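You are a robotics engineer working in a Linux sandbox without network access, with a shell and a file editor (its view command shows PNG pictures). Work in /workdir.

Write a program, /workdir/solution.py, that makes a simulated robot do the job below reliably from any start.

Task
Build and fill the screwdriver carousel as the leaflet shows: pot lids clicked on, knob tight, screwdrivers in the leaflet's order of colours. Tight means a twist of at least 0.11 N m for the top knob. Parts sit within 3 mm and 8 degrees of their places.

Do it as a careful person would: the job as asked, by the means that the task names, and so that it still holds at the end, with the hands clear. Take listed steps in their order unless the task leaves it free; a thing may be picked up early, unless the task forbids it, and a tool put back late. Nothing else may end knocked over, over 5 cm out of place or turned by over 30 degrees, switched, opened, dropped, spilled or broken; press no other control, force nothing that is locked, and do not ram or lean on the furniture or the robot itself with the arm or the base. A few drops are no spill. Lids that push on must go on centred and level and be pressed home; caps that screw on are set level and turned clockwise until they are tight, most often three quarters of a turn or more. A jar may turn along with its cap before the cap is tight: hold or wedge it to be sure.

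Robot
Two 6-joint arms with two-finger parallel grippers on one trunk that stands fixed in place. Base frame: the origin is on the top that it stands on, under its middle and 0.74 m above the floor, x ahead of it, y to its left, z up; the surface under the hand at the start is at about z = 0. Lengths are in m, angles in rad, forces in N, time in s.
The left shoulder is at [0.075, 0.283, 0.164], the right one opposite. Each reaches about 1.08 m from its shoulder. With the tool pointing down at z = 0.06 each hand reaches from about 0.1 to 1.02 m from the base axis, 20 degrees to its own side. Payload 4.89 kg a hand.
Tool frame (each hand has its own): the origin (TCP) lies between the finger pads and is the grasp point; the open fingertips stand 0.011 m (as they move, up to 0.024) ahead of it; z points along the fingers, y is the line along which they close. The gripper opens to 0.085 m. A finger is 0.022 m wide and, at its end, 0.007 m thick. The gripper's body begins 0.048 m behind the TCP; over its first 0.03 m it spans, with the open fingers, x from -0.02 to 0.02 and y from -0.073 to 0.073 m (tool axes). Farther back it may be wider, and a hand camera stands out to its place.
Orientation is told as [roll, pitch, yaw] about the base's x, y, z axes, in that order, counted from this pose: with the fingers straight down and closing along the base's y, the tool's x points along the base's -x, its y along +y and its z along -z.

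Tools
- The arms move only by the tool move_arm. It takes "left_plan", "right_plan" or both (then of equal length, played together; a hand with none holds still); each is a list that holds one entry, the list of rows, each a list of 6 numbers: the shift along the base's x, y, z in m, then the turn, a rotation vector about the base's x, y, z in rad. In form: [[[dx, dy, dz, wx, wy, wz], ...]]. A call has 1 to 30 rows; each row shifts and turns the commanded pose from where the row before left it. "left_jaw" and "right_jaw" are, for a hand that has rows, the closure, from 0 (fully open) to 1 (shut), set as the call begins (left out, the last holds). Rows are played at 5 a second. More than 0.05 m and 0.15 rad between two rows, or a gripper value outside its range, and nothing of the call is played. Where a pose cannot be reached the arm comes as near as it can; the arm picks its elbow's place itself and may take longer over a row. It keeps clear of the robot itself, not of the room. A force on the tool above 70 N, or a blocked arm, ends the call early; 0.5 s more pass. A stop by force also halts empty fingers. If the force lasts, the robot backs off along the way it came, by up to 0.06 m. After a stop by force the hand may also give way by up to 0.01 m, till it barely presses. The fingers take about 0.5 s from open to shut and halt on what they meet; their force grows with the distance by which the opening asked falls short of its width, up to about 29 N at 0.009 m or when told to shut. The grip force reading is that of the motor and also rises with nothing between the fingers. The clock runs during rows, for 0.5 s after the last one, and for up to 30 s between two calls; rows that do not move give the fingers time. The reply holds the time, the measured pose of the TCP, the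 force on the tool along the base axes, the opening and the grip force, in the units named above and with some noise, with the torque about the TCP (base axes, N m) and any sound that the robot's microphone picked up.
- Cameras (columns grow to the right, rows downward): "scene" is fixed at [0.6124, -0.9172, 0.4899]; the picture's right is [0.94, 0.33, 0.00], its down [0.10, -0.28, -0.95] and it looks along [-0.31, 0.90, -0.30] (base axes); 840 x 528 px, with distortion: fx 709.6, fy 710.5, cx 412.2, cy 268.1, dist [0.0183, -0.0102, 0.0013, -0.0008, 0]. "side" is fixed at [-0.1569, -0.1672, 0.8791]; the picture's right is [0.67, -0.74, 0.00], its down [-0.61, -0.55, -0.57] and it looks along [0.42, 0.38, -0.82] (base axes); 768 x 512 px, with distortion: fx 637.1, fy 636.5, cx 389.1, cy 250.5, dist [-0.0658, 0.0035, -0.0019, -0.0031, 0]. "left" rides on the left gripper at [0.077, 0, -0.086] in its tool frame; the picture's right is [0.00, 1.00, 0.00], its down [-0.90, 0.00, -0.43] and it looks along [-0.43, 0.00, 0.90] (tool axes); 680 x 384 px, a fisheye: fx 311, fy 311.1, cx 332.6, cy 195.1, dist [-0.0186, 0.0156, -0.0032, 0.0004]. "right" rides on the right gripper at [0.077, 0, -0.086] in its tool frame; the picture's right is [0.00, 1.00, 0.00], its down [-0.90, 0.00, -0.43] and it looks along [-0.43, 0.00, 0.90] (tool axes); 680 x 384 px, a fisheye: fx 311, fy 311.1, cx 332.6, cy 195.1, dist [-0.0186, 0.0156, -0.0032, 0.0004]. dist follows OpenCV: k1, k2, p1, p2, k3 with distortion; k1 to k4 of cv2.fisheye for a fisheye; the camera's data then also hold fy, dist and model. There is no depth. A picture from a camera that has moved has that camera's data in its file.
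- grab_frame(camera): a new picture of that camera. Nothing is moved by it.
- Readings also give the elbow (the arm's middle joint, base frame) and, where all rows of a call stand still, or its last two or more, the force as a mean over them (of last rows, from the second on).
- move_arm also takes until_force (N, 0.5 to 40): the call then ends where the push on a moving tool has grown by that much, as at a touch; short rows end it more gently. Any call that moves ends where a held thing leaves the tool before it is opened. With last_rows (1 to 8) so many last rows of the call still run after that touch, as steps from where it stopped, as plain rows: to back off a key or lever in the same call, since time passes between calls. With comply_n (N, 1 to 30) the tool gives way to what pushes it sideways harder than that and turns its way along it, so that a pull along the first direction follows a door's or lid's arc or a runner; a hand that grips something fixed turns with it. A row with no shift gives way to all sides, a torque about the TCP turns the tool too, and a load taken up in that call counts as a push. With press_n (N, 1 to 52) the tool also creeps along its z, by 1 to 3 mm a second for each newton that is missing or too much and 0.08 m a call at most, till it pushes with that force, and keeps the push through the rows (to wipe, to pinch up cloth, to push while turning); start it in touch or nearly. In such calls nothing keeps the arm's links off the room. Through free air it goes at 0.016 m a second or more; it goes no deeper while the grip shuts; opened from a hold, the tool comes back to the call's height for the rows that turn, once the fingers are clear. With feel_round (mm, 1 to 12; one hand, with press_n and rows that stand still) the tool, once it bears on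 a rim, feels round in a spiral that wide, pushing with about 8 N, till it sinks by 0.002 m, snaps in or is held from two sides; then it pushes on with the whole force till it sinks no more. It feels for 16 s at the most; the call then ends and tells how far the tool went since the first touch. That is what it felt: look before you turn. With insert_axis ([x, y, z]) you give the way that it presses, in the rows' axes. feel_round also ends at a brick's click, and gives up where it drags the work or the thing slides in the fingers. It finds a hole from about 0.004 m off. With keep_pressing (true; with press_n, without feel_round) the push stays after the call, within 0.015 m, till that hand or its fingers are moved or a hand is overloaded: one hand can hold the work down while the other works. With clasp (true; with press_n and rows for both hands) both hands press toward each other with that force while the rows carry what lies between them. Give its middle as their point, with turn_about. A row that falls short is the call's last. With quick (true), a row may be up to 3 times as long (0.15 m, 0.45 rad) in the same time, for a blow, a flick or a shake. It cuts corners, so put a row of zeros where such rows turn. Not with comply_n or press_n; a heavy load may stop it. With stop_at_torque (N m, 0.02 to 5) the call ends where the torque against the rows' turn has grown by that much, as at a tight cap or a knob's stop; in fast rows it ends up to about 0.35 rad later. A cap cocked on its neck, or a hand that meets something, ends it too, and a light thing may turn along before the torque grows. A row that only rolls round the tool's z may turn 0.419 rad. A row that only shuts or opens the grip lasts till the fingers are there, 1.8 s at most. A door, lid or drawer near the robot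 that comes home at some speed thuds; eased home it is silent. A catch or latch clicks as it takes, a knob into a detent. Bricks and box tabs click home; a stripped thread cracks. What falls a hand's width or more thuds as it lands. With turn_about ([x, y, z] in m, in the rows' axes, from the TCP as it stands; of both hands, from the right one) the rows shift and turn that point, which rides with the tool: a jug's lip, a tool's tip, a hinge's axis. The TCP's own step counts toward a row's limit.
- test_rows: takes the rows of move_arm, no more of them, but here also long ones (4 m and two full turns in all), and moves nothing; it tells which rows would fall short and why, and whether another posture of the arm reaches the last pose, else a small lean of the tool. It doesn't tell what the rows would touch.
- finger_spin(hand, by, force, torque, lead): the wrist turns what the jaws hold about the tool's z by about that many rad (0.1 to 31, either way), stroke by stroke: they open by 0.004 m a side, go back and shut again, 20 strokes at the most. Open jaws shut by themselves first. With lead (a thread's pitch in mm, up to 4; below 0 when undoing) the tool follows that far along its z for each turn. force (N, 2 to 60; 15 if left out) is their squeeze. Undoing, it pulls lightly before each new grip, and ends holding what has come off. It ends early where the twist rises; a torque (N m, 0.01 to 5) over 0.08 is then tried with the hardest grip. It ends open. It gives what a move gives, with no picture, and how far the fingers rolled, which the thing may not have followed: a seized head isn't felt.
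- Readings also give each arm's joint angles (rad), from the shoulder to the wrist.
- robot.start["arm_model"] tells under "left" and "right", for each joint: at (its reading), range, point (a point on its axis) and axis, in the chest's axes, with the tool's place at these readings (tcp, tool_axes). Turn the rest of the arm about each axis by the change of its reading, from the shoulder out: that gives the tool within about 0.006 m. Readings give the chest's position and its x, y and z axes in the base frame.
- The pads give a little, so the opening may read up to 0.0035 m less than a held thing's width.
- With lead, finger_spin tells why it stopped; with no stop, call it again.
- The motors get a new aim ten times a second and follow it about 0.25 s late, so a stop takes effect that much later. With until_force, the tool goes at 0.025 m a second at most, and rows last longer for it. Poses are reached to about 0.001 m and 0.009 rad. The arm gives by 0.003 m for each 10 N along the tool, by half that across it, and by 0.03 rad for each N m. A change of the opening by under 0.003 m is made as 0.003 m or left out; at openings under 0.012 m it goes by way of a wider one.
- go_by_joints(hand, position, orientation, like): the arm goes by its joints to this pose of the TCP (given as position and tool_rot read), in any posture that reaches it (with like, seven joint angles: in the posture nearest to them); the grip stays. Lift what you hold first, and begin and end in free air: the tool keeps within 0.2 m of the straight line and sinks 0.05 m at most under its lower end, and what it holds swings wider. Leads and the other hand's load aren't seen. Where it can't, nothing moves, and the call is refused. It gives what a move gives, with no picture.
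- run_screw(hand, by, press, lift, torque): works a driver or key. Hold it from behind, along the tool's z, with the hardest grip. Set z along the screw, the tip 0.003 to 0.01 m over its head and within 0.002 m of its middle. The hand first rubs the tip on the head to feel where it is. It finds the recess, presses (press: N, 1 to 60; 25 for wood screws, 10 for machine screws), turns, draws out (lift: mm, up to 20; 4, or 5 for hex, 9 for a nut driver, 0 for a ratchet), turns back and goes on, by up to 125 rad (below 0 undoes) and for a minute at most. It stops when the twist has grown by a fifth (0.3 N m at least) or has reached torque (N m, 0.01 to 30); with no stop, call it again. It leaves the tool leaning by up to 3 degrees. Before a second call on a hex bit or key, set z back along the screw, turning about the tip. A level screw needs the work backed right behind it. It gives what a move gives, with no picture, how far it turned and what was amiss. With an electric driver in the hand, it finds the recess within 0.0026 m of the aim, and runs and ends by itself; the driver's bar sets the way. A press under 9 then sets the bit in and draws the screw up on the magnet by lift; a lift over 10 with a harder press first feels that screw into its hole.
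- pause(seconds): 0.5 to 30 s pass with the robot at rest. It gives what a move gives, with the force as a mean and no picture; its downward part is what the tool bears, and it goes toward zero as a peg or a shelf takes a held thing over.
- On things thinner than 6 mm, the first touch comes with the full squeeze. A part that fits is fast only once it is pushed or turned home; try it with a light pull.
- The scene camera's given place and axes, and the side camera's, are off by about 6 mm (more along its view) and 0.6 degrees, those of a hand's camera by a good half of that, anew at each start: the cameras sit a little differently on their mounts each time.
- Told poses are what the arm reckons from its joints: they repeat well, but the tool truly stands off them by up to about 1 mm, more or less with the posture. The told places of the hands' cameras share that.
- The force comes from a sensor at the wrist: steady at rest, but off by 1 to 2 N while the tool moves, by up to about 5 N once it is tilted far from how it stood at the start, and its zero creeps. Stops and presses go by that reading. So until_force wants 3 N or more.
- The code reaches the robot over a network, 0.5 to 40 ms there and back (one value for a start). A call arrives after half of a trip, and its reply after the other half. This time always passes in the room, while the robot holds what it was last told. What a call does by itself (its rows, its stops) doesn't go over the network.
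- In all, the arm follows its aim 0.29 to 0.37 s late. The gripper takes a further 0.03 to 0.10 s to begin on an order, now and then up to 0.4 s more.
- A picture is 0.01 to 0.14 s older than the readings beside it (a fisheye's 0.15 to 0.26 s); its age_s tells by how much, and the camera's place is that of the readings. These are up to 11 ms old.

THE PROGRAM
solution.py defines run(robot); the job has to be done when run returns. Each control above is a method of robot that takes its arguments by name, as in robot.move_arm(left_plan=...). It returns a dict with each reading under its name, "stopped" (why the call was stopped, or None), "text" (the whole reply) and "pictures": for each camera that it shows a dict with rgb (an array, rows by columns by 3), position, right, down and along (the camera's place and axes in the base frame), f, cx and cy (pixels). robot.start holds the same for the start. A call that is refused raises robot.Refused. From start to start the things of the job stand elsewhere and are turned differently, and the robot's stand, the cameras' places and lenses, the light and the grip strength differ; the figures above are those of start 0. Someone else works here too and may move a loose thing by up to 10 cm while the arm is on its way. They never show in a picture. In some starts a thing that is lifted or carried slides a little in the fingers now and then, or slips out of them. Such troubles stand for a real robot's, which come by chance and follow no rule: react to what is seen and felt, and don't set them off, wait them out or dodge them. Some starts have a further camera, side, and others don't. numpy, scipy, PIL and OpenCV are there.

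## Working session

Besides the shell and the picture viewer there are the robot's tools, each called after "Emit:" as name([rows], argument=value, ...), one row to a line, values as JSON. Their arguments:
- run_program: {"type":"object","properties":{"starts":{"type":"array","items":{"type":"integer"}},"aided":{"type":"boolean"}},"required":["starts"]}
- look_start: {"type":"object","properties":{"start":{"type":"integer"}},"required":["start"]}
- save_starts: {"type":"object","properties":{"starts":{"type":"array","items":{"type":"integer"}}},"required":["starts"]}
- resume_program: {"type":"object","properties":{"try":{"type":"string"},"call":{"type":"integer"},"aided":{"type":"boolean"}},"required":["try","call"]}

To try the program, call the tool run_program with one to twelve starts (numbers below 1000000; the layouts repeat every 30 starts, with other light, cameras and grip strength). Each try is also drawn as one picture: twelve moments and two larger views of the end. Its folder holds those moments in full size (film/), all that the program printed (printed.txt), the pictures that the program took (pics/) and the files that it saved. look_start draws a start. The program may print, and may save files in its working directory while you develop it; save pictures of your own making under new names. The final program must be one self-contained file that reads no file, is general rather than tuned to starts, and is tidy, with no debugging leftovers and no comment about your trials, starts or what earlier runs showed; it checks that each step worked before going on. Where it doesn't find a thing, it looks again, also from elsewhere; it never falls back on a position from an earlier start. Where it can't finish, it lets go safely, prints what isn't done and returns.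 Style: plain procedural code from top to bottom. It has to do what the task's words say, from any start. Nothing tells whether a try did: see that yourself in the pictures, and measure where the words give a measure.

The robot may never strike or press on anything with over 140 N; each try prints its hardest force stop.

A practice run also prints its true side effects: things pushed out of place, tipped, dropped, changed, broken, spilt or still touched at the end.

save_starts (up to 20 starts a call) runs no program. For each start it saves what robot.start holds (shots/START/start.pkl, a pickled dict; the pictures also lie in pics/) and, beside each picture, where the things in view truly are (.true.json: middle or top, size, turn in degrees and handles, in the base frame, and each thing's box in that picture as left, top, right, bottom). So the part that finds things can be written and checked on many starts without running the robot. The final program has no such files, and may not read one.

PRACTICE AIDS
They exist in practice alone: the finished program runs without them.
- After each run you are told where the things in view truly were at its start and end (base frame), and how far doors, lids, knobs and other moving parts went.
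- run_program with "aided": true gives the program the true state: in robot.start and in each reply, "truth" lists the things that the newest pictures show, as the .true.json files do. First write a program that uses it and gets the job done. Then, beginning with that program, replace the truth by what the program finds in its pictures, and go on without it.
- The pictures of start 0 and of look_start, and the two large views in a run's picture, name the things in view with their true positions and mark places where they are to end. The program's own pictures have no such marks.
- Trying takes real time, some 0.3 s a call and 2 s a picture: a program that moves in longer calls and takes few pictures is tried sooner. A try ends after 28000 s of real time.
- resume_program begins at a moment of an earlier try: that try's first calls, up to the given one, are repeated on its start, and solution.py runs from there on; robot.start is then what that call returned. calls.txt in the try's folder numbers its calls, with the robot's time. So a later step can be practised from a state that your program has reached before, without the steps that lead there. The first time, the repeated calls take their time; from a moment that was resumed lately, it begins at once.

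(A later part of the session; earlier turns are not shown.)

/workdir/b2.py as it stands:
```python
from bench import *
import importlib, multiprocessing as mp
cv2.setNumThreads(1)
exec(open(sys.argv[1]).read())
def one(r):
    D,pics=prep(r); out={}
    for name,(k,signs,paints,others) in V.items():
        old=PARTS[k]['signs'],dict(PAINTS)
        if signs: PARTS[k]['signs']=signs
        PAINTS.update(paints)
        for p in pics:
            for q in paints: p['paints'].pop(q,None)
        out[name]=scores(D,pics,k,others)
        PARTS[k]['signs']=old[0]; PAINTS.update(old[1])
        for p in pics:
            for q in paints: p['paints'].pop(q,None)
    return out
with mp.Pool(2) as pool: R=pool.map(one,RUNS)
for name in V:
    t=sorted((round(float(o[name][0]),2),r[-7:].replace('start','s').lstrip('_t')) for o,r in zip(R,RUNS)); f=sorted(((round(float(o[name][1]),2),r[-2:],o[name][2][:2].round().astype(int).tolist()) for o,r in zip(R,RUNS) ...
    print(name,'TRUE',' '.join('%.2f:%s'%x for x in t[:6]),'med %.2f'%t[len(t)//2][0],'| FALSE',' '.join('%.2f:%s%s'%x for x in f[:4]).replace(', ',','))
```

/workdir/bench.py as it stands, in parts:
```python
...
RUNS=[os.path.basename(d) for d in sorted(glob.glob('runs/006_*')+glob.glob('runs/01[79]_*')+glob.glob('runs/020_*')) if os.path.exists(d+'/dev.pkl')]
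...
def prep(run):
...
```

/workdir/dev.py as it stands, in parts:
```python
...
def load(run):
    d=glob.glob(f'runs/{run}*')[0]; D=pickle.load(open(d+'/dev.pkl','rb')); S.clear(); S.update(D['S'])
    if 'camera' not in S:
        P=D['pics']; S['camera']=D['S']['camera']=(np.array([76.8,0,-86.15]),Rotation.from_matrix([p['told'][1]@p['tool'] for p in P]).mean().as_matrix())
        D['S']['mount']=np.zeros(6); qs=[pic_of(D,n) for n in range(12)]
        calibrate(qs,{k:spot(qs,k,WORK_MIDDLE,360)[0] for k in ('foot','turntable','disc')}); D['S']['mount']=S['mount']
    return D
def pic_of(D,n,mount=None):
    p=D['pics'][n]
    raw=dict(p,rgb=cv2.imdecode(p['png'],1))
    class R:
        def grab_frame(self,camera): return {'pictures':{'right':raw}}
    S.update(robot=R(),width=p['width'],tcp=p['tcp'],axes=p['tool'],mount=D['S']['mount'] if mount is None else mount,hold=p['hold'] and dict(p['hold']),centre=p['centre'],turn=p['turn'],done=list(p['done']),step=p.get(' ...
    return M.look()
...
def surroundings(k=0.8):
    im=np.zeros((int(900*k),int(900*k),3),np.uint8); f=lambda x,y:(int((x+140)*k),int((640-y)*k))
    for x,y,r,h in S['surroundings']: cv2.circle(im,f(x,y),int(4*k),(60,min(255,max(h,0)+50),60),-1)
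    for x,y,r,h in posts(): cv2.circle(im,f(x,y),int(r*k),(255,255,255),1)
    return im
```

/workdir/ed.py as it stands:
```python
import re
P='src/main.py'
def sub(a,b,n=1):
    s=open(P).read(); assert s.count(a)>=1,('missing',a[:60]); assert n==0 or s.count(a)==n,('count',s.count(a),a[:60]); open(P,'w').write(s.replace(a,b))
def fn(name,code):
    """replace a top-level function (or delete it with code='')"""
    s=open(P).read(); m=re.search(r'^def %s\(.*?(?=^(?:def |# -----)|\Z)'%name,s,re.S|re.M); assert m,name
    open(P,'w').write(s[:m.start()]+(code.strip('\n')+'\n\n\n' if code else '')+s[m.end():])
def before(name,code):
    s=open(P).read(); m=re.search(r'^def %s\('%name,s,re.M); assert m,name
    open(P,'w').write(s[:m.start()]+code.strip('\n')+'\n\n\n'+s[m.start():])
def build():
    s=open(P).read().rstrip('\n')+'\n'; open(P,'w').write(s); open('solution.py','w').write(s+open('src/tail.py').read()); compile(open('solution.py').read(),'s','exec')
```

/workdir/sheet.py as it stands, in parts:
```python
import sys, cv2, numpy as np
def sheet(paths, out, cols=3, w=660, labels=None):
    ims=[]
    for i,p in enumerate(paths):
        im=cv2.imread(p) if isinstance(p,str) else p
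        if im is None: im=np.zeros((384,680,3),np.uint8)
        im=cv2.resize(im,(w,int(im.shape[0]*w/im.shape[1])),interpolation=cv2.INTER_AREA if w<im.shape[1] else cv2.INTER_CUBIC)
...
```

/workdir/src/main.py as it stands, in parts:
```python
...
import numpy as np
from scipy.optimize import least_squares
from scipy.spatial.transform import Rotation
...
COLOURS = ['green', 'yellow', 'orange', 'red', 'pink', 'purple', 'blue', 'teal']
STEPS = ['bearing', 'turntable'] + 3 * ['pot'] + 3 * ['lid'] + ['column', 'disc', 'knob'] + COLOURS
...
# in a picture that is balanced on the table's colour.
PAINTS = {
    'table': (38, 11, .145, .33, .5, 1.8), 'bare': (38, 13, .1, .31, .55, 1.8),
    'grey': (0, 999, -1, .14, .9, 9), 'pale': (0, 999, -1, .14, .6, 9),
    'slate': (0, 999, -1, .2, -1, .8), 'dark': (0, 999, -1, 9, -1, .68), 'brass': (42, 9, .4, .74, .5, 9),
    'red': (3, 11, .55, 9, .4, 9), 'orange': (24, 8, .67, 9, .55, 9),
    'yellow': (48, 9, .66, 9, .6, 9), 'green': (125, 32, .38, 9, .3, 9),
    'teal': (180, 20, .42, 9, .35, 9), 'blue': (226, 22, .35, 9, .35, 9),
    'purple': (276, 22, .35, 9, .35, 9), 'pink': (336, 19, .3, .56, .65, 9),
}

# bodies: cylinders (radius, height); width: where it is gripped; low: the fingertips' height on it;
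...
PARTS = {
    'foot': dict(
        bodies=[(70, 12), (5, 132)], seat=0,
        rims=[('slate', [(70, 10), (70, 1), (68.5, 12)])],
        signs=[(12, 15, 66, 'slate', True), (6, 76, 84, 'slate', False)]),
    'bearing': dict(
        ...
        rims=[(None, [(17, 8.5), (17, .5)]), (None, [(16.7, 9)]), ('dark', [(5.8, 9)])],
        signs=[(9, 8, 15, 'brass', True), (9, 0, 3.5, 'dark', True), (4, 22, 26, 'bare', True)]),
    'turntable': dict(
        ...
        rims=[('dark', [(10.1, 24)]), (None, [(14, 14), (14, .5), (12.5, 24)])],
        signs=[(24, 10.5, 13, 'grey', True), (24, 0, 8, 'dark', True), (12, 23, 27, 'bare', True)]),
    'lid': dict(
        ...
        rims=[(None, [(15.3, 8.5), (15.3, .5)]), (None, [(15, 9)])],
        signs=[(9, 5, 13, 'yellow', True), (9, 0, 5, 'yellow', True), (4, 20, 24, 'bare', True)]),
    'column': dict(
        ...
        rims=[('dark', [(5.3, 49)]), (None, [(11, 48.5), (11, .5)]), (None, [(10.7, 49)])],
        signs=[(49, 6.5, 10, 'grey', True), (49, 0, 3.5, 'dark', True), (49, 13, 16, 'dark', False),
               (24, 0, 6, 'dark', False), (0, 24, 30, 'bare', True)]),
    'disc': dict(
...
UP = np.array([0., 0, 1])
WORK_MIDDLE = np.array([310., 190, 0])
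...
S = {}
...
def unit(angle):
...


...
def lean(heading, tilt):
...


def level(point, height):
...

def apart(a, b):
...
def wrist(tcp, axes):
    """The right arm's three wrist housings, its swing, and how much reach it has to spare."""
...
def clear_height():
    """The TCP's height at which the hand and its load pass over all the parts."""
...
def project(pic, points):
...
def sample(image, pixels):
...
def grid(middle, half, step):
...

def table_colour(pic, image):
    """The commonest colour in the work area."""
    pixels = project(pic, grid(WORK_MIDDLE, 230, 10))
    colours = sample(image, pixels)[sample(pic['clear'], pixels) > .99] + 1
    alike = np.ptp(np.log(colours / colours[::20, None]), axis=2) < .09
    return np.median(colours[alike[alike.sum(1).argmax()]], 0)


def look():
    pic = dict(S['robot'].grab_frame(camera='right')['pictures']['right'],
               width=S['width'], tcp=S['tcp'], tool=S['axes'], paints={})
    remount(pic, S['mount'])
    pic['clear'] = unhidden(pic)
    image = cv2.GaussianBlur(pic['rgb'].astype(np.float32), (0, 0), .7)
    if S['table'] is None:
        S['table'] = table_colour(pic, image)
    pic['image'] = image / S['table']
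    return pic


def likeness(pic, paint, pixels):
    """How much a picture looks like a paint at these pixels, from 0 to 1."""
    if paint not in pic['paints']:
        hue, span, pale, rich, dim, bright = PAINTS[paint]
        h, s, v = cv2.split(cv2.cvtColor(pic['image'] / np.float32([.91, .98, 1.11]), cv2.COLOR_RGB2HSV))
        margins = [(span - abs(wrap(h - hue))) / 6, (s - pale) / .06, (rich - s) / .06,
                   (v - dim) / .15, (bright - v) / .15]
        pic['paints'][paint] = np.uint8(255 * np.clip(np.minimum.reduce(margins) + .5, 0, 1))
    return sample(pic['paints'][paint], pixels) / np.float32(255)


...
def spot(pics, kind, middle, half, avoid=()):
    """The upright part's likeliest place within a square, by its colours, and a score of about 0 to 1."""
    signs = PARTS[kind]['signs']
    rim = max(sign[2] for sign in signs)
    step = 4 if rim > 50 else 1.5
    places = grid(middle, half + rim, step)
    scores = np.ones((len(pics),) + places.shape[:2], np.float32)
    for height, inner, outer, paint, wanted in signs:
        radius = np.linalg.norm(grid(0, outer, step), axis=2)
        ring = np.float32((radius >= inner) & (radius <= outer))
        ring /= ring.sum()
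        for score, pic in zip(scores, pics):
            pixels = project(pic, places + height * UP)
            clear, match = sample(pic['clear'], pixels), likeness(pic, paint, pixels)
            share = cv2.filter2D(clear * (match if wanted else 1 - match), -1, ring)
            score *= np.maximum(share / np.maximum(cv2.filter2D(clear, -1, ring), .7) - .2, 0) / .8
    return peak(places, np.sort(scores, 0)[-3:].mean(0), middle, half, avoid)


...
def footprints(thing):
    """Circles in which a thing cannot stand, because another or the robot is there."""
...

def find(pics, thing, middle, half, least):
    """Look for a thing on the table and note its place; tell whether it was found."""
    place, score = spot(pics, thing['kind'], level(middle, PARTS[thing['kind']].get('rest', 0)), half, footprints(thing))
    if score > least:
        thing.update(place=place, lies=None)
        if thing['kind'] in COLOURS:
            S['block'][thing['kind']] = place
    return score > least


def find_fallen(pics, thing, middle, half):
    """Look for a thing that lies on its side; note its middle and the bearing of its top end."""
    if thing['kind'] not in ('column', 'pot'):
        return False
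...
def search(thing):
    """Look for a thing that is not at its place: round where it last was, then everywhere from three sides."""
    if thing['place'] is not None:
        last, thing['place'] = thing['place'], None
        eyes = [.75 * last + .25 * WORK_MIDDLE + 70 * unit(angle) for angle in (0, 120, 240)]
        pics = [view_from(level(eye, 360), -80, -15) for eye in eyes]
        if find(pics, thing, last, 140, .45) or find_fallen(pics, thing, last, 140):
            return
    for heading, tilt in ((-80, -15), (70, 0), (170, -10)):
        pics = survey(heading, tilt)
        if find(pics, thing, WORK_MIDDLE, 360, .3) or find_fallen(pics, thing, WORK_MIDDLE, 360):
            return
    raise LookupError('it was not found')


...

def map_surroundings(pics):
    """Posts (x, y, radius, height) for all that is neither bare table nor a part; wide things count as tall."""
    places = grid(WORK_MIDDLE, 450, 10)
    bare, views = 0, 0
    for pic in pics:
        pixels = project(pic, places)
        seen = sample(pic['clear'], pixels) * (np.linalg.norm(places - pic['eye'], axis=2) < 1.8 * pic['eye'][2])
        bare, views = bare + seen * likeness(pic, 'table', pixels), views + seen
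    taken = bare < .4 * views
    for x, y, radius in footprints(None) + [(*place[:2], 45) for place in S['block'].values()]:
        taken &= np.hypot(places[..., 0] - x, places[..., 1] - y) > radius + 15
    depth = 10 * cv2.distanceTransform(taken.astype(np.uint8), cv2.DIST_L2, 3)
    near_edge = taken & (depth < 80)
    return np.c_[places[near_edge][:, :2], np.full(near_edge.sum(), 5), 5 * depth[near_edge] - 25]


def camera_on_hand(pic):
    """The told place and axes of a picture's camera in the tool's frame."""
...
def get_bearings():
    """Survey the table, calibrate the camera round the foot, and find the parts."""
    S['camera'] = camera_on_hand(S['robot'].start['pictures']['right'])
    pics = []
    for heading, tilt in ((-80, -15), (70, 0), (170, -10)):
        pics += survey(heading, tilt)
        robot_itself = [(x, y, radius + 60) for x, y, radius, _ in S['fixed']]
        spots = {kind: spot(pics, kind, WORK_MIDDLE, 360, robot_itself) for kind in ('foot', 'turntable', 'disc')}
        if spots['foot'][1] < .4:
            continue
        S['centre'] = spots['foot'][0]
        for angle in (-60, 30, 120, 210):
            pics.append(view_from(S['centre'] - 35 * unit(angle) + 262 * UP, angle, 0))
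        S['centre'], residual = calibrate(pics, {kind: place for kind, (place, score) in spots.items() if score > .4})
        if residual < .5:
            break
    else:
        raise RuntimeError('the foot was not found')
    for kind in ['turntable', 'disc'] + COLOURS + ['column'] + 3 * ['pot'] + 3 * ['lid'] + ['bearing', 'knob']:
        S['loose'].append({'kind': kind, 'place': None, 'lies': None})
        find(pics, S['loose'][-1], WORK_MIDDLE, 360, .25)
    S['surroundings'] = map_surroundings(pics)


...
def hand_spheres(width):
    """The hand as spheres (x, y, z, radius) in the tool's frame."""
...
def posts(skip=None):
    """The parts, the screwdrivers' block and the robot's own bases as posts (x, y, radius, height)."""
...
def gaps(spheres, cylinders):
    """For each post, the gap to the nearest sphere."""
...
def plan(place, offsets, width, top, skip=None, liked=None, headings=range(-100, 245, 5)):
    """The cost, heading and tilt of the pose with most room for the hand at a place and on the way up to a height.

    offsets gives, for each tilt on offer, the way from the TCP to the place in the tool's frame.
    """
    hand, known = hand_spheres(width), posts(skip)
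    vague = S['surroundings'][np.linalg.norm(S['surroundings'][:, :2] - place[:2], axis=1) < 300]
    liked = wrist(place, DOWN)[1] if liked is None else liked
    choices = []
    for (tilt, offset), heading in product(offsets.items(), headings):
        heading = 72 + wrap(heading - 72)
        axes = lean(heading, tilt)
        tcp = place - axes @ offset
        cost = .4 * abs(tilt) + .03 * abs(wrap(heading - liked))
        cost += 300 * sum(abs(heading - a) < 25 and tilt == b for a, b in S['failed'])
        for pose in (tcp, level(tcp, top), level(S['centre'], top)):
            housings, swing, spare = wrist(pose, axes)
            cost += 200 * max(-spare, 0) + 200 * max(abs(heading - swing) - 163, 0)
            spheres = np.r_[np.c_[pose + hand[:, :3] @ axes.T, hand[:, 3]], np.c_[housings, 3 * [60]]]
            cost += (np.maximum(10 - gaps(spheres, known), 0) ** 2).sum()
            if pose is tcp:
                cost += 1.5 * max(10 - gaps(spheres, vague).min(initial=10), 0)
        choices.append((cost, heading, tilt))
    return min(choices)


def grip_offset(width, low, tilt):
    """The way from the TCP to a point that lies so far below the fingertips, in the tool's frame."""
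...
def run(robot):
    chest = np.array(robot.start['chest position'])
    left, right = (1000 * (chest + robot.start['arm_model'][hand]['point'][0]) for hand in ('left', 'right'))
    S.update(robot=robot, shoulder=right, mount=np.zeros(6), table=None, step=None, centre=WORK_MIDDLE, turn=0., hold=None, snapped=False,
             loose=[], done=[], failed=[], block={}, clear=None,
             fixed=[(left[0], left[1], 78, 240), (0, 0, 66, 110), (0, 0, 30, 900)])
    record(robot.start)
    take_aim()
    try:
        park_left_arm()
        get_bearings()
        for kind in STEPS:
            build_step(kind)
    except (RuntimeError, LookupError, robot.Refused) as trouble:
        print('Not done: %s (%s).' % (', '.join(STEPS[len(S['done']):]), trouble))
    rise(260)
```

```bash
cd /workdir && cat > t9.py <<'E'
from bench import *
def hsv(p,pts):
    px=project(p,pts[None]); col=sample(p['image'],px)/np.float32([.91,.98,1.11]); return np.median(cv2.cvtColor(col,cv2.COLOR_RGB2HSV)[0],0),sample(p['clear'],px).mean(),np.median(sample(p['rgb'],px)[0],0)
ring=unit(np.arange(0,360,20.))
for run,k,c in (('020_start79','lid',(164.5,-80,0)),('017_start6','lid',(154,160,0)),('017_start6','pot',None),('017_start3','column',None)):
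    D,pics=prep(run); print(run,k,S['table'])
    if c is None: c=min(D['T'][k],key=lambda p:spot(pics,k,level(p,0),6)[1])
    c=level(c,0); print(c)
    for n,p in enumerate(pics):
        o=[hsv(p,c+h*UP+(a+b)/2*ring) for h,a,b,_,_ in PARTS[k]['signs']]
        if o[0][1]>.9 and apart(p['eye'],c)<200: print('  ',n,*[x[0] for x in o[:3:1]],o[0][2],o[-1][2])
E
python3 t9.py; python3 t8.py 017_start6 017_start3 017_start8
```

```text
020_start79 lid [167.07 155.06 127.46]
[164.5 -80.    0. ]
   1 [49.71  0.62  1.64] [50.03  0.62  1.64] [33.84  0.18  1.29] [249.  222.   87.5] [196.  181.  150.5]
   2 [51.75  0.56  1.67] [52.48  0.55  1.67] [33.94  0.17  1.35] [254.5 234.5 104.5] [205. 189. 158.]
017_start6 lid [128.97 118.17 114.63]
[154. 160.   0.]
   2 [47.2   0.81  1.47] [47.42  0.81  1.47] [43.11  0.31  1.04] [172.  140.5  35. ] [122.  109.5  90.5]
   5 [46.81  0.77  1.39] [46.87  0.77  1.4 ] [43.02  0.31  1.  ] [164.  134.5  40. ] [117.5 105.5  87.5]
   10 [46.88  0.82  1.33] [46.98  0.82  1.32] [43.53  0.32  0.94] [155. 126.  30.] [110.   98.5  80.5]
   11 [46.36  0.81  1.21] [46.51  0.81  1.21] [43.54  0.32  0.83] [142. 114.  29.] [98.  88.5 73.5]
017_start6 pot [128.97 118.17 114.63]
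[145.  96.   0.]
   1 [50.47  0.18  1.38] [50.46  0.17  0.71] [43.53  0.31  1.16] [164.5 158.  147.5] [136.  123.  101.5]
   2 [50.92  0.17  1.28] [48.72  0.18  0.54] [44.03  0.3   1.12] [161.5 155.5 146. ] [132.  119.   99.5]
   5 [49.75  0.18  1.22] [53.85  0.22  0.3 ] [44.49  0.3   1.12] [152.5 146.  135. ] [132. 120. 100.]
   8 [50.89  0.17  1.28] [50.97  0.21  0.41] [44.23  0.31  1.04] [159. 153. 144.] [122. 111.  92.]
   10 [49.67  0.19  1.18] [52.33  0.2   0.39] [43.48  0.31  1.01] [147.  141.5 130.5] [119. 107.  90.]
   11 [49.92  0.19  1.08] [51.18  0.21  0.36] [44.05  0.31  0.98] [132. 127. 118.] [114.5 103.5  86. ]
017_start3 column [112.89 136.25 131.6 ]
[511. -30.   0.]
   0 [302.23   0.02   1.4 ] [74.52  0.1   0.38] [36.91  0.16  0.9 ] [146. 186. 208.] [114.5 139.  134. ]
   3 [25.27  0.17  2.11] [194.82   0.14   0.37] [33.12  0.14  1.2 ] [218.5 255.  255. ] [136. 166. 162.]
```

View /workdir/v/a.png

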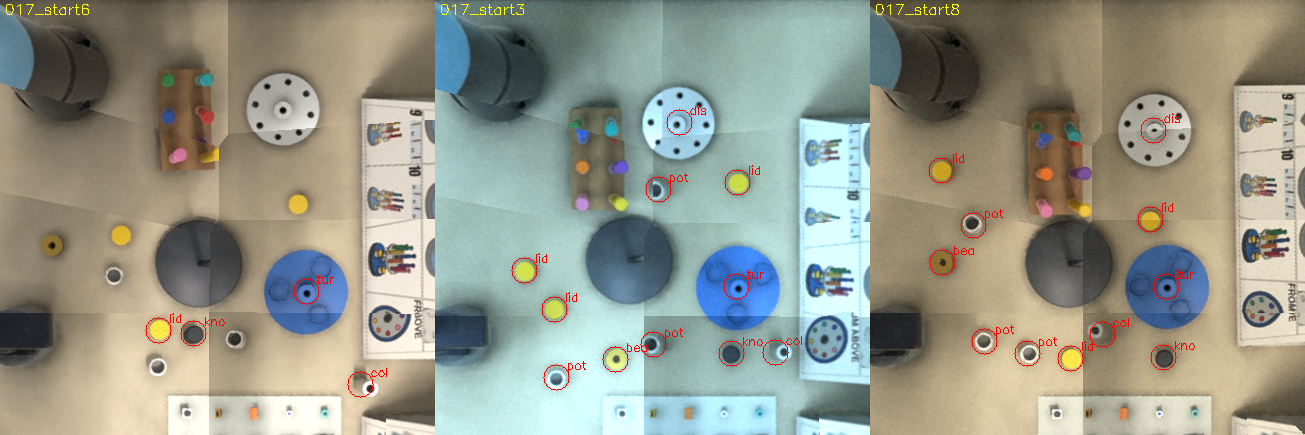

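```bash
cd /workdir && python3 - <<'E'
from ed import *
fn('table_colour','''
def white_of(pic, image):
    """The colour of a grey that is as bright as the table, whose beige is the commonest colour in the work area."""
    pixels = project(pic, grid(WORK_MIDDLE, 230, 10))
    colours = sample(image, pixels)[sample(pic['clear'], pixels) > .99] + 1
    alike = np.ptp(np.log(colours / colours[::20, None]), axis=2) < .09
    return np.median(colours[alike[alike.sum(1).argmax()]], 0) * np.float32([.91, .98, 1.11])
''')
sub("""    if S['table'] is None:
        S['table'] = table_colour(pic, image)
    pic['image'] = image / S['table']
""","""    if S['white'] is None:
        S['white'] = white_of(pic, image)
    pic['image'] = np.minimum(image / S['white'], 255 / S['white'].max())
""")
sub("cv2.cvtColor(pic['image'] / np.float32([.91, .98, 1.11]), cv2.COLOR_RGB2HSV)","cv2.cvtColor(pic['image'], cv2.COLOR_RGB2HSV)")
sub("table=None","white=None")
sub("'yellow': (48, 9, .66, 9, .6, 9)","'yellow': (50, 11, .52, 9, .6, 9)")
sub("np.sort(scores, 0)[-3:].mean(0)","np.sort(scores, 0)[-TOP[0]:].mean(0)")
sub("S = {}","S = {}\nTOP = [3]")
build()
s=open('dev.py').read()
s=s.replace("    if 'camera' not in S:","    S['white']=D['S']['white']=None; pic_of(D,0) if 'camera' in S else 0; D['S']['white']=S['white']\n    if 'camera' not in S:")
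open('dev.py','w').write(s)
s=open('b2.py').read()
s=s.replace("(k,signs,paints,others) in V.items():","(k,signs,paints,others) in V.items():\n        TOP[0]=2 if name.endswith('_2') else 3")
open('b2.py','w').write(s)
E
rm v/b_*; export OMP_NUM_THREADS=1; (python3 bench.py 0 & python3 bench.py 1; wait)
cat > v1.py <<'E'
W2={'bare':(42,16,.08,.33,.25,2.2)}
top=[(49,6.5,10,'grey',True),(49,0,3.5,'dark',True)]
B={'bright':(0,999,-1,.18,1.2,9)}
topb=[(49,6.5,10,'bright',True),(49,0,3.5,'dark',True)]
V={'col1':('column',top+[(49,13,16,'grey',False)],{},('pot',)),
'col1_2':('column',top+[(49,13,16,'grey',False)],{},('pot',)),
'col3':('column',top+[(49,13,16,'bare',True)],W2,('pot',)),
'col4':('column',topb+[(49,13,16,'bright',False)],B,('pot',)),
'lid0':('lid',None,{},()),'lid0_2':('lid',None,{},()),
'pot0':('pot',None,{},()),'pot0_2':('pot',None,{},()),
'green':('green',None,{},()),'green_2':('green',None,{},()),
'yellow':('yellow',None,{},()),'yellow_2':('yellow',None,{},()),
'orange_2':('orange',None,{},()),'blue_2':('blue',None,{},()),'knob_2':('knob',None,{},()),
}
E
time python3 b2.py v1.py
```

```text
col1 TRUE 0.34:s3 0.41:s13 0.61:s9 0.62:s71 0.67:s23 0.70:s6 med 0.76 | FALSE 0.21:86[373,246] 0.18:t8[222,-10] 0.18:t4[157,170] 0.18:79[216,-4]
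col1_2 TRUE 0.50:s13 0.51:s3 0.68:s9 0.73:s71 0.76:s23 0.76:s6 med 0.89 | FALSE 0.25:t8[222,-10] 0.25:t7[266,-12] 0.25:86[374,244] 0.24:t4[158,170]
col3 TRUE 0.57:s23 0.58:s3 0.64:s71 0.68:s11 0.69:s80 0.82:s10 med 0.93 | FALSE 0.33:t3[168,-48] 0.31:t5[150,116] 0.28:71[128,96] 0.27:22[80,142]
col4 TRUE 0.12:s74 0.29:s80 0.30:s9 0.33:s13 0.33:s23 0.40:s8 med 0.59 | FALSE 0.18:16[288,223] 0.16:23[379,164] 0.12:t3[314,217] 0.12:84[604,90]
lid0 TRUE 0.84:s23 0.87:s21 0.92:s79 0.95:s16 0.95:s7 0.95:s8 med 0.98 | FALSE 0.35:22[472,352] 0.34:72[350,218] 0.34:13[474,316] 0.31:79[136,110]
lid0_2 TRUE 0.92:s23 0.94:s21 0.95:s79 0.98:s4 0.99:s16 0.99:s8 med 1.00 | FALSE 0.37:22[470,354] 0.36:13[474,314] 0.35:79[136,110] 0.35:72[350,218]
pot0 TRUE 0.41:s80 0.49:s86 0.55:s18 0.66:s84 0.67:s79 0.69:s85 med 0.84 | FALSE 0.26:84[422,158] 0.24:t7[428,260] 0.17:t8[342,-14] 0.17:t5[482,-14]
pot0_2 TRUE 0.47:s80 0.53:s86 0.57:s18 0.70:s79 0.71:s84 0.71:s85 med 0.87 | FALSE 0.34:84[422,158] 0.30:t7[428,260] 0.25:t4[224,154] 0.24:t8[342,-14]
green TRUE 0.09:s7 0.15:s85 0.22:s77 0.26:s22 0.28:s4 0.32:s74 med 0.45 | FALSE 0.02:t4[188,370] 0.00:t9[-64,-184] 0.00:t8[-64,-184] 0.00:t7[-64,-184]
green_2 TRUE 0.14:s7 0.23:s85 0.33:s77 0.36:s4 0.39:s22 0.45:s72 med 0.59 | FALSE 0.03:t4[188,370] 0.00:t9[-64,-184] 0.00:t8[-64,-184] 0.00:t7[-64,-184]
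yellow TRUE 0.59:s4 0.73:s77 0.77:s10 0.77:s23 0.77:s86 0.78:s6 med 0.81 | FALSE 0.31:11[258,256] 0.29:79[166,-66] 0.26:t9[176,-30] 0.26:75[436,246]
yellow_2 TRUE 0.78:s23 0.78:s86 0.79:s10 0.80:s21 0.80:s6 0.80:s77 med 0.82 | FALSE 0.44:79[166,-66] 0.40:11[258,256] 0.39:t9[176,-30] 0.39:75[436,246]
orange_2 TRUE 0.48:s23 0.55:s4 0.56:s22 0.59:s85 0.60:s75 0.61:s6 med 0.71 | FALSE 0.12:t5[246,258] 0.11:77[198,344] 0.10:71[220,301] 0.08:t4[163,290]
blue_2 TRUE 0.33:s77 0.46:s13 0.54:s23 0.56:s74 0.57:s22 0.59:s4 med 0.70 | FALSE 0.36:t9[386,106] 0.35:77[325,169] 0.35:10[394,116] 0.34:t7[380,110]
knob_2 TRUE 0.95:s85 0.98:s4 0.99:s21 0.99:s5 1.00:s10 1.00:s11 med 1.00 | FALSE 0.75:t6[667,422] 0.72:t4[199,481] 0.71:10[64,286] 0.63:75[670,-89]
real	3m19.499s
user	6m20.683s
sys	0m2.312s
```

```bash
cd /workdir && export OMP_NUM_THREADS=1; cat > v1.py <<'E'
V={'green':('green',None,{'green':(125,35,.28,9,.15,9)},()),
'teal0':('teal',None,{},()),'teal':('teal',None,{'teal':(180,20,.33,9,.2,9)},()),
'blue':('blue',None,{'blue':(226,22,.35,9,.2,9)},()),
'purple':('purple',None,{'purple':(276,22,.28,9,.2,9)},()),
'orange':('orange',None,{'orange':(24,9,.62,9,.4,9)},()),
'red':('red',None,{'red':(3,11,.5,9,.25,9)},()),'pink':('pink',None,{},()),
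'pot':('pot',[(24,10.5,13,'grey',True),(24,0,8,'dark',True),(24,18,22,'shaded',True)],{'shaded':(42,16,.08,.33,.25,2.2)},()),
'pot2':('pot',[(24,10.5,13,'pale',True),(24,0,8,'dark',True),(12,23,27,'shaded',True)],{'shaded':(42,16,.08,.33,.25,2.2)},()),
}
E
time python3 b2.py v1.py
```

```text
green TRUE 0.26:s7 0.26:s77 0.38:s11 0.39:s85 0.40:s22 0.43:s71 med 0.70 | FALSE 0.11:23[4,337] 0.07:t4[188,370] 0.03:t6[-26,274] 0.02:t9[200,390]
teal0 TRUE 0.37:s22 0.45:s6 0.50:s77 0.59:s18 0.59:s21 0.59:s9 med 0.66 | FALSE 0.01:77[432,-68] 0.01:74[240,414] 0.01:22[472,-28] 0.00:t9[-64,-184]
teal TRUE 0.47:s22 0.57:s77 0.59:s6 0.60:s7 0.61:s85 0.61:s9 med 0.79 | FALSE 0.07:77[432,-68] 0.07:22[266,-170] 0.05:74[240,414] 0.00:t9[-64,-184]
blue TRUE 0.22:s77 0.44:s22 0.46:s13 0.46:s74 0.48:s4 0.51:s72 med 0.64 | FALSE 0.31:t7[380,110] 0.29:77[324,168] 0.28:13[388,84] 0.26:71[361,43]
purple TRUE 0.52:s21 0.63:s23 0.68:s18 0.70:s22 0.72:s13 0.75:s8 med 0.80 | FALSE 0.03:t4[204,276] 0.03:74[217,332] 0.00:t9[-64,-184] 0.00:t8[-64,-184]
orange TRUE 0.43:s22 0.59:s23 0.62:s4 0.66:s11 0.71:s75 0.73:s16 med 0.77 | FALSE 0.23:21[252,262] 0.22:80[223,264] 0.21:84[242,248] 0.18:t5[246,258]
red TRUE 0.54:s22 0.59:s77 0.69:s80 0.70:s72 0.73:s4 0.75:s16 med 0.78 | FALSE 0.10:74[228,372] 0.09:t4[218,314] 0.06:t5[276,306] 0.05:t9[247,348]
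pink TRUE 0.45:s13 0.51:s4 0.70:s74 0.70:s9 0.75:s6 0.80:s85 med 0.83 | FALSE 0.22:11[216,258] 0.10:t4[150,250] 0.10:86[272,217] 0.08:77[182,296]
pot TRUE 0.53:s86 0.58:s18 0.65:s80 0.70:s84 0.71:s79 0.76:s4 med 0.84 | FALSE 0.27:84[422,158] 0.26:t7[428,260] 0.18:t8[342,-14] 0.18:t4[224,154]
pot2 TRUE 0.86:s3 0.91:s21 0.93:s18 0.93:s23 0.93:s84 0.94:s13 med 0.95 | FALSE 0.36:77[372,-12] 0.33:21[132,-44] 0.29:86[295,-42] 0.29:23[361,-56]
real	2m4.660s
user	3m57.550s
sys	0m1.486s
```

```bash
cd /workdir && python3 - <<'E'
from ed import *
s=open(P).read()
a=s.index("PAINTS = {"); b=s.index("}\n",a)+2
s=s[:a]+"""PAINTS = {
    'table': (38, 11, .145, .33, .5, 1.8), 'bare': (38, 13, .1, .31, .55, 1.8), 'shaded': (42, 16, .08, .33, .25, 2.2),
    'grey': (0, 999, -1, .14, .9, 9), 'pale': (0, 999, -1, .14, .6, 9),
    'slate': (0, 999, -1, .2, -1, .8), 'dark': (0, 999, -1, 9, -1, .68), 'brass': (42, 9, .4, .74, .5, 9),
    'red': (3, 11, .5, 9, .25, 9), 'orange': (24, 9, .62, 9, .4, 9),
    'yellow': (50, 11, .52, 9, .6, 9), 'green': (125, 35, .28, 9, .15, 9),
    'teal': (180, 20, .33, 9, .2, 9), 'blue': (226, 22, .35, 9, .25, 9),
    'purple': (276, 22, .28, 9, .2, 9), 'pink': (336, 19, .3, .56, .65, 9),
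}
"""+s[b:]
open(P,'w').write(s)
sub("np.sort(scores, 0)[-TOP[0]:].mean(0)","np.sort(scores, 0)[-3:].mean(0)")
sub("S = {}\nTOP = [3]","S = {}")
sub("(4, 22, 26, 'bare', True)","(4, 22, 26, 'shaded', True)")
sub("(4, 20, 24, 'bare', True)","(4, 20, 24, 'shaded', True)")
sub("[(24, 10.5, 13, 'grey', True), (24, 0, 8, 'dark', True), (12, 23, 27, 'bare', True)]","[(24, 10.5, 13, 'pale', True), (24, 0, 8, 'dark', True), (12, 23, 27, 'shaded', True)]")
sub("""(49, 0, 3.5, 'dark', True), (49, 13, 16, 'dark', False),
               (24, 0, 6, 'dark', False), (0, 24, 30, 'bare', True)]),""","""(49, 0, 3.5, 'dark', True), (49, 13, 16, 'shaded', True)]),""")
sub("""    for kind in ['turntable', 'disc'] + COLOURS + ['column'] + 3 * ['pot'] + 3 * ['lid'] + ['bearing', 'knob']:
        S['loose'].append({'kind': kind, 'place': None, 'lies': None})
        find(pics, S['loose'][-1], WORK_MIDDLE, 360, .25)
""","""    for kind in ['turntable', 'disc', 'bearing'] + 3 * ['pot'] + 3 * ['lid'] + ['column', 'knob'] + COLOURS:
        S['loose'].append({'kind': kind, 'place': None, 'lies': None})
        middle, half = (np.mean(list(S['block'].values()), 0), 150) if S['block'] else (WORK_MIDDLE, 360)
        find(pics, S['loose'][-1], middle, half, .4)
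""")
fn('find','''
def find(pics, thing, middle, half, least):
    """Look for a thing on the table and note its place; tell whether it was found."""
    kind = thing['kind']
    place, score = spot(pics, kind, level(middle, PARTS[kind].get('rest', 0)), half, footprints(thing))
    # The screwdrivers hide one another, so they score lower.
    found = score > (least / 2 if kind in COLOURS else least)
    if found:
        thing.update(place=place, lies=None)
        if kind in COLOURS:
            S['block'][kind] = place
    return found
''')
sub("find(pics, thing, WORK_MIDDLE, 360, .3)","find(pics, thing, WORK_MIDDLE, 360, .4)")
build()
E
sed -i 's/        TOP\[0\]=.*//' b2.py
cat > b3.py <<'E'
from bench import *
import multiprocessing as mp
cv2.setNumThreads(1)
def one(r):
    D,pics=prep(r); T=D['T']; S.update(loose=[],block={},done=[],failed=[],hold=None,centre=level(T['foot'][0],0)); bad=''
    for kind in ['turntable', 'disc', 'bearing'] + 3 * ['pot'] + 3 * ['lid'] + ['column', 'knob'] + COLOURS:
        S['loose'].append({'kind': kind, 'place': None, 'lies': None})
        middle, half = (np.mean(list(S['block'].values()), 0), 150) if S['block'] else (WORK_MIDDLE, 360)
        if not find(pics, S['loose'][-1], middle, half, .4): bad+=' MISS '+kind
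        elif min(apart(S['loose'][-1]['place'],t) for t in T[kind])>6: bad+=' WRONG '+kind
    S['surroundings']=map_surroundings(pics)
    pickle.dump({k:v for k,v in S.items() if k not in('robot','reply')},open(f'v/s_{r}.pkl','wb'))
    return r+bad
with mp.Pool(2) as pool: print([x for x in pool.map(one,RUNS) if ' ' in x])
E
cat > b4.py <<'E'
from bench import *
for r in RUNS:
    S.clear(); S.update(pickle.load(open(f'v/s_{r}.pkl','rb'))); o=''
    for kind in STEPS:
        thing=next(t for t in S['loose'] if t['kind']==kind); part=PARTS[kind]
        if thing['place'] is not None:
            tilts=[28] if kind in ('bearing','turntable') else [0,10,20,30]; top=max(clear_height(),part['low']+160)
            offs={t:grip_offset(part['width'],part['low'],t) for t in tilts}
            c,h,t=plan(thing['place'],offs,part['width']+11,top,thing)
            axes=lean(h,t); tcp=thing['place']-axes@offs[t]; hand=hand_spheres(part['width']+11)
            sp=np.r_[np.c_[tcp+hand[:,:3]@axes.T,hand[:,3]],np.c_[wrist(tcp,axes)[0],3*[60]]]
            g,v=gaps(sp,posts(thing)).min(),gaps(sp,S['surroundings']).min()
            if g<3 or v<0 or c>120: o+=' | %s%s c%.0f h%.0f/%d g%.0f v%.0f'%(kind,thing['place'][:2].round().astype(int),c,h,t,g,v)
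        S['loose'].remove(thing) if 0 else S.update(loose=[t for t in S['loose'] if t is not thing]); S['done'].append(kind)
    print(r[4:],o)
E
export OMP_NUM_THREADS=1; time python3 b3.py; time python3 b4.py
```

```text
[]
start10  | knob[324  -5] c23 h45/20 g36 v-0
start22 
start3 
start4 
start5  | bearing[306 421] c118 h150/28 g-0 v68 | lid[290 -60] c23 h45/0 g62 v-5
start6 
start7 
start8  | bearing[ 78 116] c13 h145/28 g10 v-8
start9  | bearing[430 -59] c42 h185/28 g14 v-8
start11  | bearing[271 452] c943 h130/28 g-13 v63 | column[ 559 -100] c24 h-85/10 g176 v-1
start13 
start16 
start18 
start21  | bearing[214 432] c77 h90/28 g2 v101
start23  | column[ 565 -101] c26 h-80/10 g149 v-3
start71  | bearing[272 452] c962 h130/28 g-13 v63 | column[ 559 -100] c24 h-85/10 g177 v-1
start72 
start74 
start75 
start77  | knob[374 -14] c36 h-95/30 g95 v-3
start79 
start80  | bearing[193 427] c433 h145/28 g-3 v84 | pot[152 -84] c24 h120/10 g74 v-2
start84 
start85 
start86  | pot[156 -96] c26 h110/10 g82 v-3
real	2m29.926s
user	4m45.494s
sys	0m0.760s

real	1m44.196s
user	1m43.437s
sys	0m0.744s
```

```bash
cd /workdir && python3 - <<'E'
from ed import *
sub("""    depth = 10 * cv2.distanceTransform(taken.astype(np.uint8), cv2.DIST_L2, 3)
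""","""    merged = cv2.morphologyEx(taken.astype(np.uint8), cv2.MORPH_CLOSE, np.ones((7, 7)))
    depth = 10 * cv2.distanceTransform(merged, cv2.DIST_L2, 3)
""")
build()
E
cat > b5.py <<'E'
from bench import *
ims=[]
for r,x0,y0 in (('019_start23',548,-69),('019_start11',543,-67),('020_start71',543,-67),('017_start6',543,-57),('020_start74',546,18),('020_start80',546,-70)):
    D,pics=prep(r); S.update(pickle.load(open(f'v/s_{r}.pkl','rb'))); S['surroundings']=map_surroundings(pics); ims.append(surroundings(.48))
    X,Y=np.mgrid[0:200:2,-400:400:2]; B=np.stack([x0+X,y0+Y,1.75*X],-1)[(Y>=0)|(Y<=-63)]
    thing=next(t for t in S['loose'] if t['kind']=='column'); part=PARTS['column']; S['loose']=[t for t in S['loose'] if t['kind'] in COLOURS+['disc','knob'] or t is thing]
    offs={t:grip_offset(22,24,t) for t in (0,10,20,30)}
    def show(c,h,t):
        axes=lean(h,t); tcp=thing['place']-axes@offs[t]; hand=hand_spheres(33)
        sp=np.r_[np.c_[tcp+hand[:,:3]@axes.T,hand[:,3]],np.c_[wrist(tcp,axes)[0],3*[60]]]
        return 'c%.0f h%.0f/%d v%.0f true %.0f'%(c,h,t,gaps(sp,S['surroundings']).min(),min((np.linalg.norm(sp[:,None,:3]+dz*UP-B,axis=2)-sp[:,None,3]).min() for dz in (0,20,40)))
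    print(r,thing['place'],show(*plan(thing['place'],offs,33,184,thing)),'|',' | '.join(show(*plan(thing['place'],{t:offs[t]},33,184,thing,None,[h])) for h,t in ((0,30),(-30,30),(-90,0),(0,20))))
sheet(ims,'v/a.png',3,432)
E
python3 b5.py
```

```text
019_start23 [ 565. -101.    0.] c47 h-65/10 v-17 true -8 | c778 h0/30 v-60 true 3 | c76 h-30/30 v-32 true 2 | c63 h-90/0 v-30 true 14 | c102 h0/20 v-52 true 3
019_start11 [559.  -99.5   0. ] c43 h-35/20 v-12 true 3 | c117 h0/30 v-60 true 2 | c66 h-30/30 v-25 true 3 | c61 h-90/0 v-28 true 14 | c100 h0/20 v-51 true 2
020_start71 [559.  -99.5   0. ] c45 h-75/10 v-15 true -9 | c117 h0/30 v-60 true 2 | c78 h-30/30 v-33 true 3 | c61 h-90/0 v-28 true 14 | c100 h0/20 v-51 true 2
017_start6 [541. -80.   0.] c45 h-30/10 v-16 true 1 | c97 h0/30 v-46 true 8 | c102 h-30/30 v-49 true 2 | c49 h-90/0 v-20 true 6 | c78 h0/20 v-36 true 7
020_start74 [536.5 -27.5   0. ] c38 h-80/30 v-5 true 4 | c104 h0/30 v-51 true 14 | c119 h-30/30 v-60 true 23 | c61 h-90/0 v-29 true 6 | c87 h0/20 v-42 true 14
020_start80 [515.5 160.    0. ] c4 h30/10 v10 true 22 | c13 h0/30 v21 true 33 | c14 h-30/30 v13 true 23 | c38 h-90/0 v-13 true 15 | c9 h0/20 v20 true 32
```

View /workdir/v/a.png

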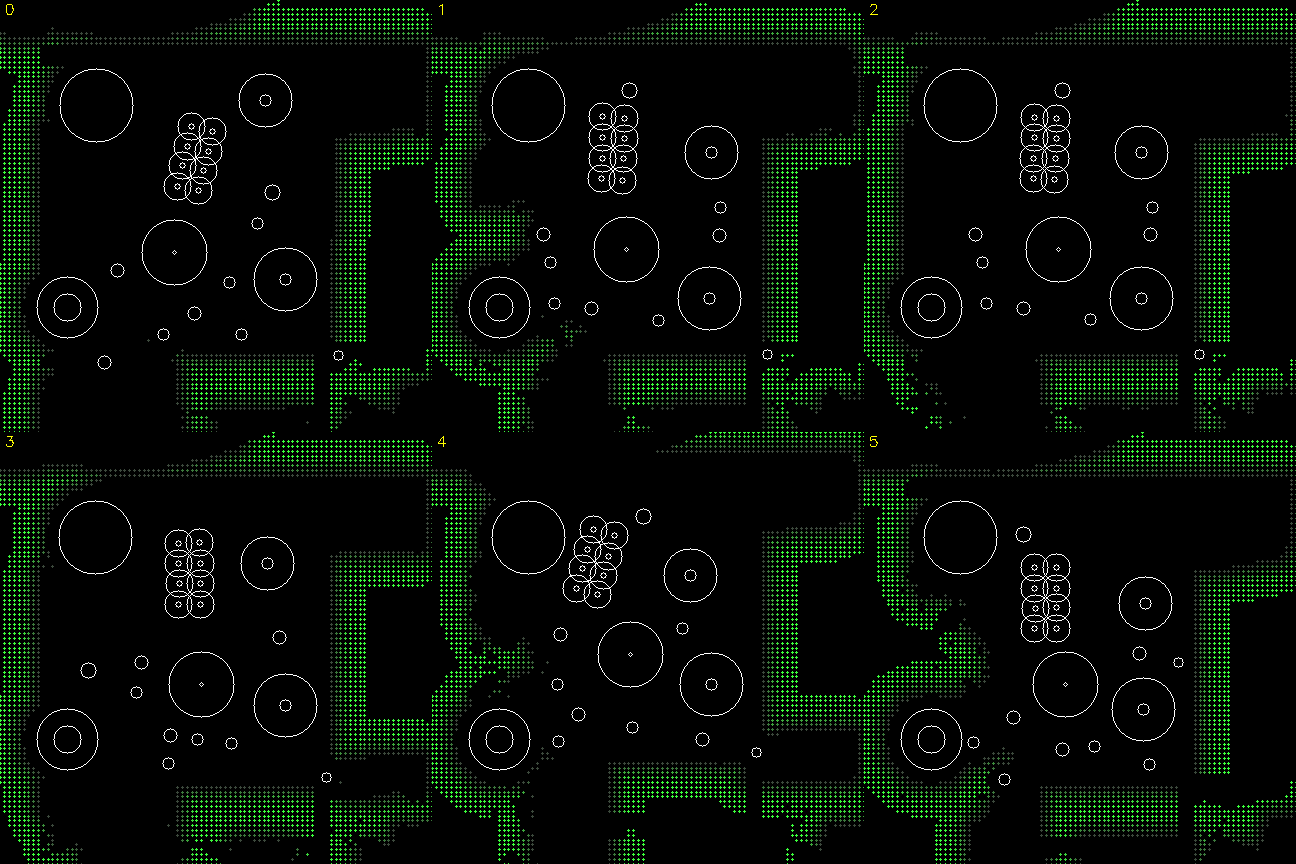

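```bash
cd /workdir && python3 - <<'E'
from ed import *
fn('map_surroundings','''
def map_surroundings(pics):
    """Note the lower edge of the leaflets along the far side, and posts for all else that is not table or a part."""
    places = grid(WORK_MIDDLE, 450, 10)
    bare, views = 0, 0
    for pic in pics:
        pixels = project(pic, places)
        seen = sample(pic['clear'], pixels) * (np.linalg.norm(places - pic['eye'], axis=2) < 1.8 * pic['eye'][2])
        bare, views = bare + seen * likeness(pic, 'table', pixels), views + seen
    edge = median_filter(np.where(bare > .4 * views, places[..., 0], WORK_MIDDLE[0] + 200).max(1), 17) + 5
    S['leaflets'] = places[:, 0, 1], edge
    taken = (bare < .4 * views) & (places[..., 0] < edge[:, None])
    for x, y, radius in footprints(None) + [(*place[:2], 45) for place in S['block'].values()]:
        taken &= np.hypot(places[..., 0] - x, places[..., 1] - y) > radius + 15
    heights = np.minimum(50 * cv2.distanceTransform(taken.astype(np.uint8), cv2.DIST_L2, 3) - 25, 60)
    S['clutter'] = np.c_[places[taken][:, :2], np.full(taken.sum(), 5), heights[taken]]
''')
sub("S['surroundings'] = map_surroundings(pics)","map_surroundings(pics)")
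sub("from scipy.optimize","from scipy.ndimage import median_filter\nfrom scipy.optimize")
before('plan','''
def leaflet_gaps(spheres):
    """For each sphere, the gap to the leaflets, which lean back at 60 degrees."""
    return .87 * (np.interp(spheres[:, 1], *S['leaflets']) - spheres[:, 0]) + .5 * spheres[:, 2] - spheres[:, 3]
''')
sub("vague = S['surroundings'][np.linalg.norm(S['surroundings'][:, :2] - place[:2], axis=1) < 300]","clutter = S['clutter'][np.linalg.norm(S['clutter'][:, :2] - place[:2], axis=1) < 130]")
sub("""                cost += 1.5 * max(10 - gaps(spheres, vague).min(initial=10), 0)
""","""                cost += 1.5 * (10 - gaps(spheres, clutter).min(initial=10))
                cost += np.maximum(10 - leaflet_gaps(spheres), 0).sum()
""")
build()
E
sed -i "s/S\['surroundings'\]=map_surroundings/map_surroundings/; s/S\['surroundings'\]/S['clutter']/g" b3.py b4.py b5.py dev.py src/tail.py
sed -i "s/'vague %.0f' % gaps(sp, S\['clutter'\]).min()/'vague %.0f leaf %.0f' % (gaps(sp, S['clutter']).min(), leaflet_gaps(sp).min())/" src/tail.py
sed -i "s/ims.append(surroundings(.48))/print('  edge',S['leaflets'][1][::5].astype(int))/; s/^sheet.*//" b5.py; python3 -c "import ed; ed.build()"; python3 b5.py
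```

```text
  edge [545 545 545 545 545 545 545 545 545 555 555 555 555 745 745 745 745 515 515]
019_start23 [ 565. -101.    0.] c126 h0/20 v32 true 3 | c782 h0/30 v17 true 3 | c151 h-30/30 v10 true 2 | c453 h-90/0 v18 true 14 | c126 h0/20 v32 true 3
  edge [545 545 685 685 545 545 545 545 545 545 545 545 545 735 745 745 725 515 515]
019_start11 [559.  -99.5   0. ] c12 h50/0 v3 true -8 | c54 h0/30 v4 true 2 | c100 h-30/30 v7 true 3 | c42 h-90/0 v3 true 14 | c53 h0/20 v4 true 2
  edge [545 545 715 715 545 545 545 545 545 545 545 545 545 745 745 745 745 515 515]
020_start71 [559.  -99.5   0. ] c11 h50/0 v3 true -8 | c54 h0/30 v4 true 2 | c73 h-30/30 v7 true 3 | c14 h-90/0 v3 true 14 | c53 h0/20 v4 true 2
  edge [545 545 595 745 745 545 545 545 545 545 545 545 545 735 745 745 745 515 515]
017_start6 [541. -80.   0.] c0 h15/0 v12 true 12 | c22 h0/30 v4 true 8 | c20 h-30/30 v6 true 2 | c15 h-90/0 v2 true 6 | c10 h0/20 v9 true 7
  edge [545 545 545 625 745 745 545 545 545 545 545 545 545 545 595 745 745 735 515]
020_start74 [536.5 -27.5   0. ] c0 h25/0 v22 true 5 | c20 h0/30 v5 true 14 | c19 h-30/30 v6 true 23 | c4 h-90/0 v12 true 6 | c9 h0/20 v10 true 14
  edge [545 545 595 545 545 545 545 545 545 545 545 545 545 735 745 745 745 515 515]
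020_start80 [515.5 160.    0. ] c0 h40/0 v194 true 19 | c13 h0/30 v139 true 33 | c14 h-30/30 v197 true 23 | c4 h-90/0 v194 true 15 | c9 h0/20 v161 true 32
```

```bash
cd /workdir && python3 - <<'E'
from ed import *
sub("""    edge = median_filter(np.where(bare > .4 * views, places[..., 0], WORK_MIDDLE[0] + 200).max(1), 17) + 5
    S['leaflets'] = places[:, 0, 1], edge
    taken = (bare < .4 * views) & (places[..., 0] < edge[:, None])
""","""    row_ends = np.where(bare > .4 * views, places[..., 0], 0).max(1)
    S['leaflets'] = max(np.median(row_ends[25:-30]) + 5, WORK_MIDDLE[0] + 220)
    taken = (bare < .4 * views) & (places[..., 0] < S['leaflets'])
""")
sub("from scipy.ndimage import median_filter\n","")
sub("(np.interp(spheres[:, 1], *S['leaflets']) - spheres[:, 0])","(S['leaflets'] - spheres[:, 0])")
build()
E
sed -i "s/print('  edge',S\['leaflets'\]\[1\]\[::5\].astype(int))/print('  edge',S['leaflets'])/" b5.py; python3 b5.py
```

```text
  edge 555.0
019_start23 [ 565. -101.    0.] c55 h5/10 v11 true 2 | c717 h0/30 v12 true 3 | c76 h-30/30 v10 true 2 | c322 h-90/0 v18 true 14 | c55 h0/20 v11 true 3
  edge 545.0
019_start11 [559.  -99.5   0. ] c78 h0/20 v26 true 2 | c78 h0/30 v18 true 2 | c105 h-30/30 v7 true 3 | c375 h-90/0 v14 true 14 | c78 h0/20 v26 true 2
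  edge 545.0
020_start71 [559.  -99.5   0. ] c78 h0/20 v26 true 2 | c78 h0/30 v18 true 2 | c105 h-30/30 v7 true 3 | c375 h-90/0 v14 true 14 | c78 h0/20 v26 true 2
  edge 545.0
017_start6 [541. -80.   0.] c4 h5/0 v18 true 8 | c22 h0/30 v4 true 8 | c35 h-30/30 v6 true 2 | c153 h-90/0 v8 true 6 | c12 h0/20 v9 true 7
  edge 545.0
020_start74 [536.5 -27.5   0. ] c1 h5/0 v15 true 11 | c20 h0/30 v5 true 14 | c26 h-30/30 v6 true 23 | c95 h-90/0 v12 true 6 | c9 h0/20 v10 true 14
  edge 545.0
020_start80 [515.5 160.    0. ] c0 h40/0 v194 true 19 | c13 h0/30 v139 true 33 | c14 h-30/30 v197 true 23 | c4 h-90/0 v194 true 15 | c9 h0/20 v161 true 32
```

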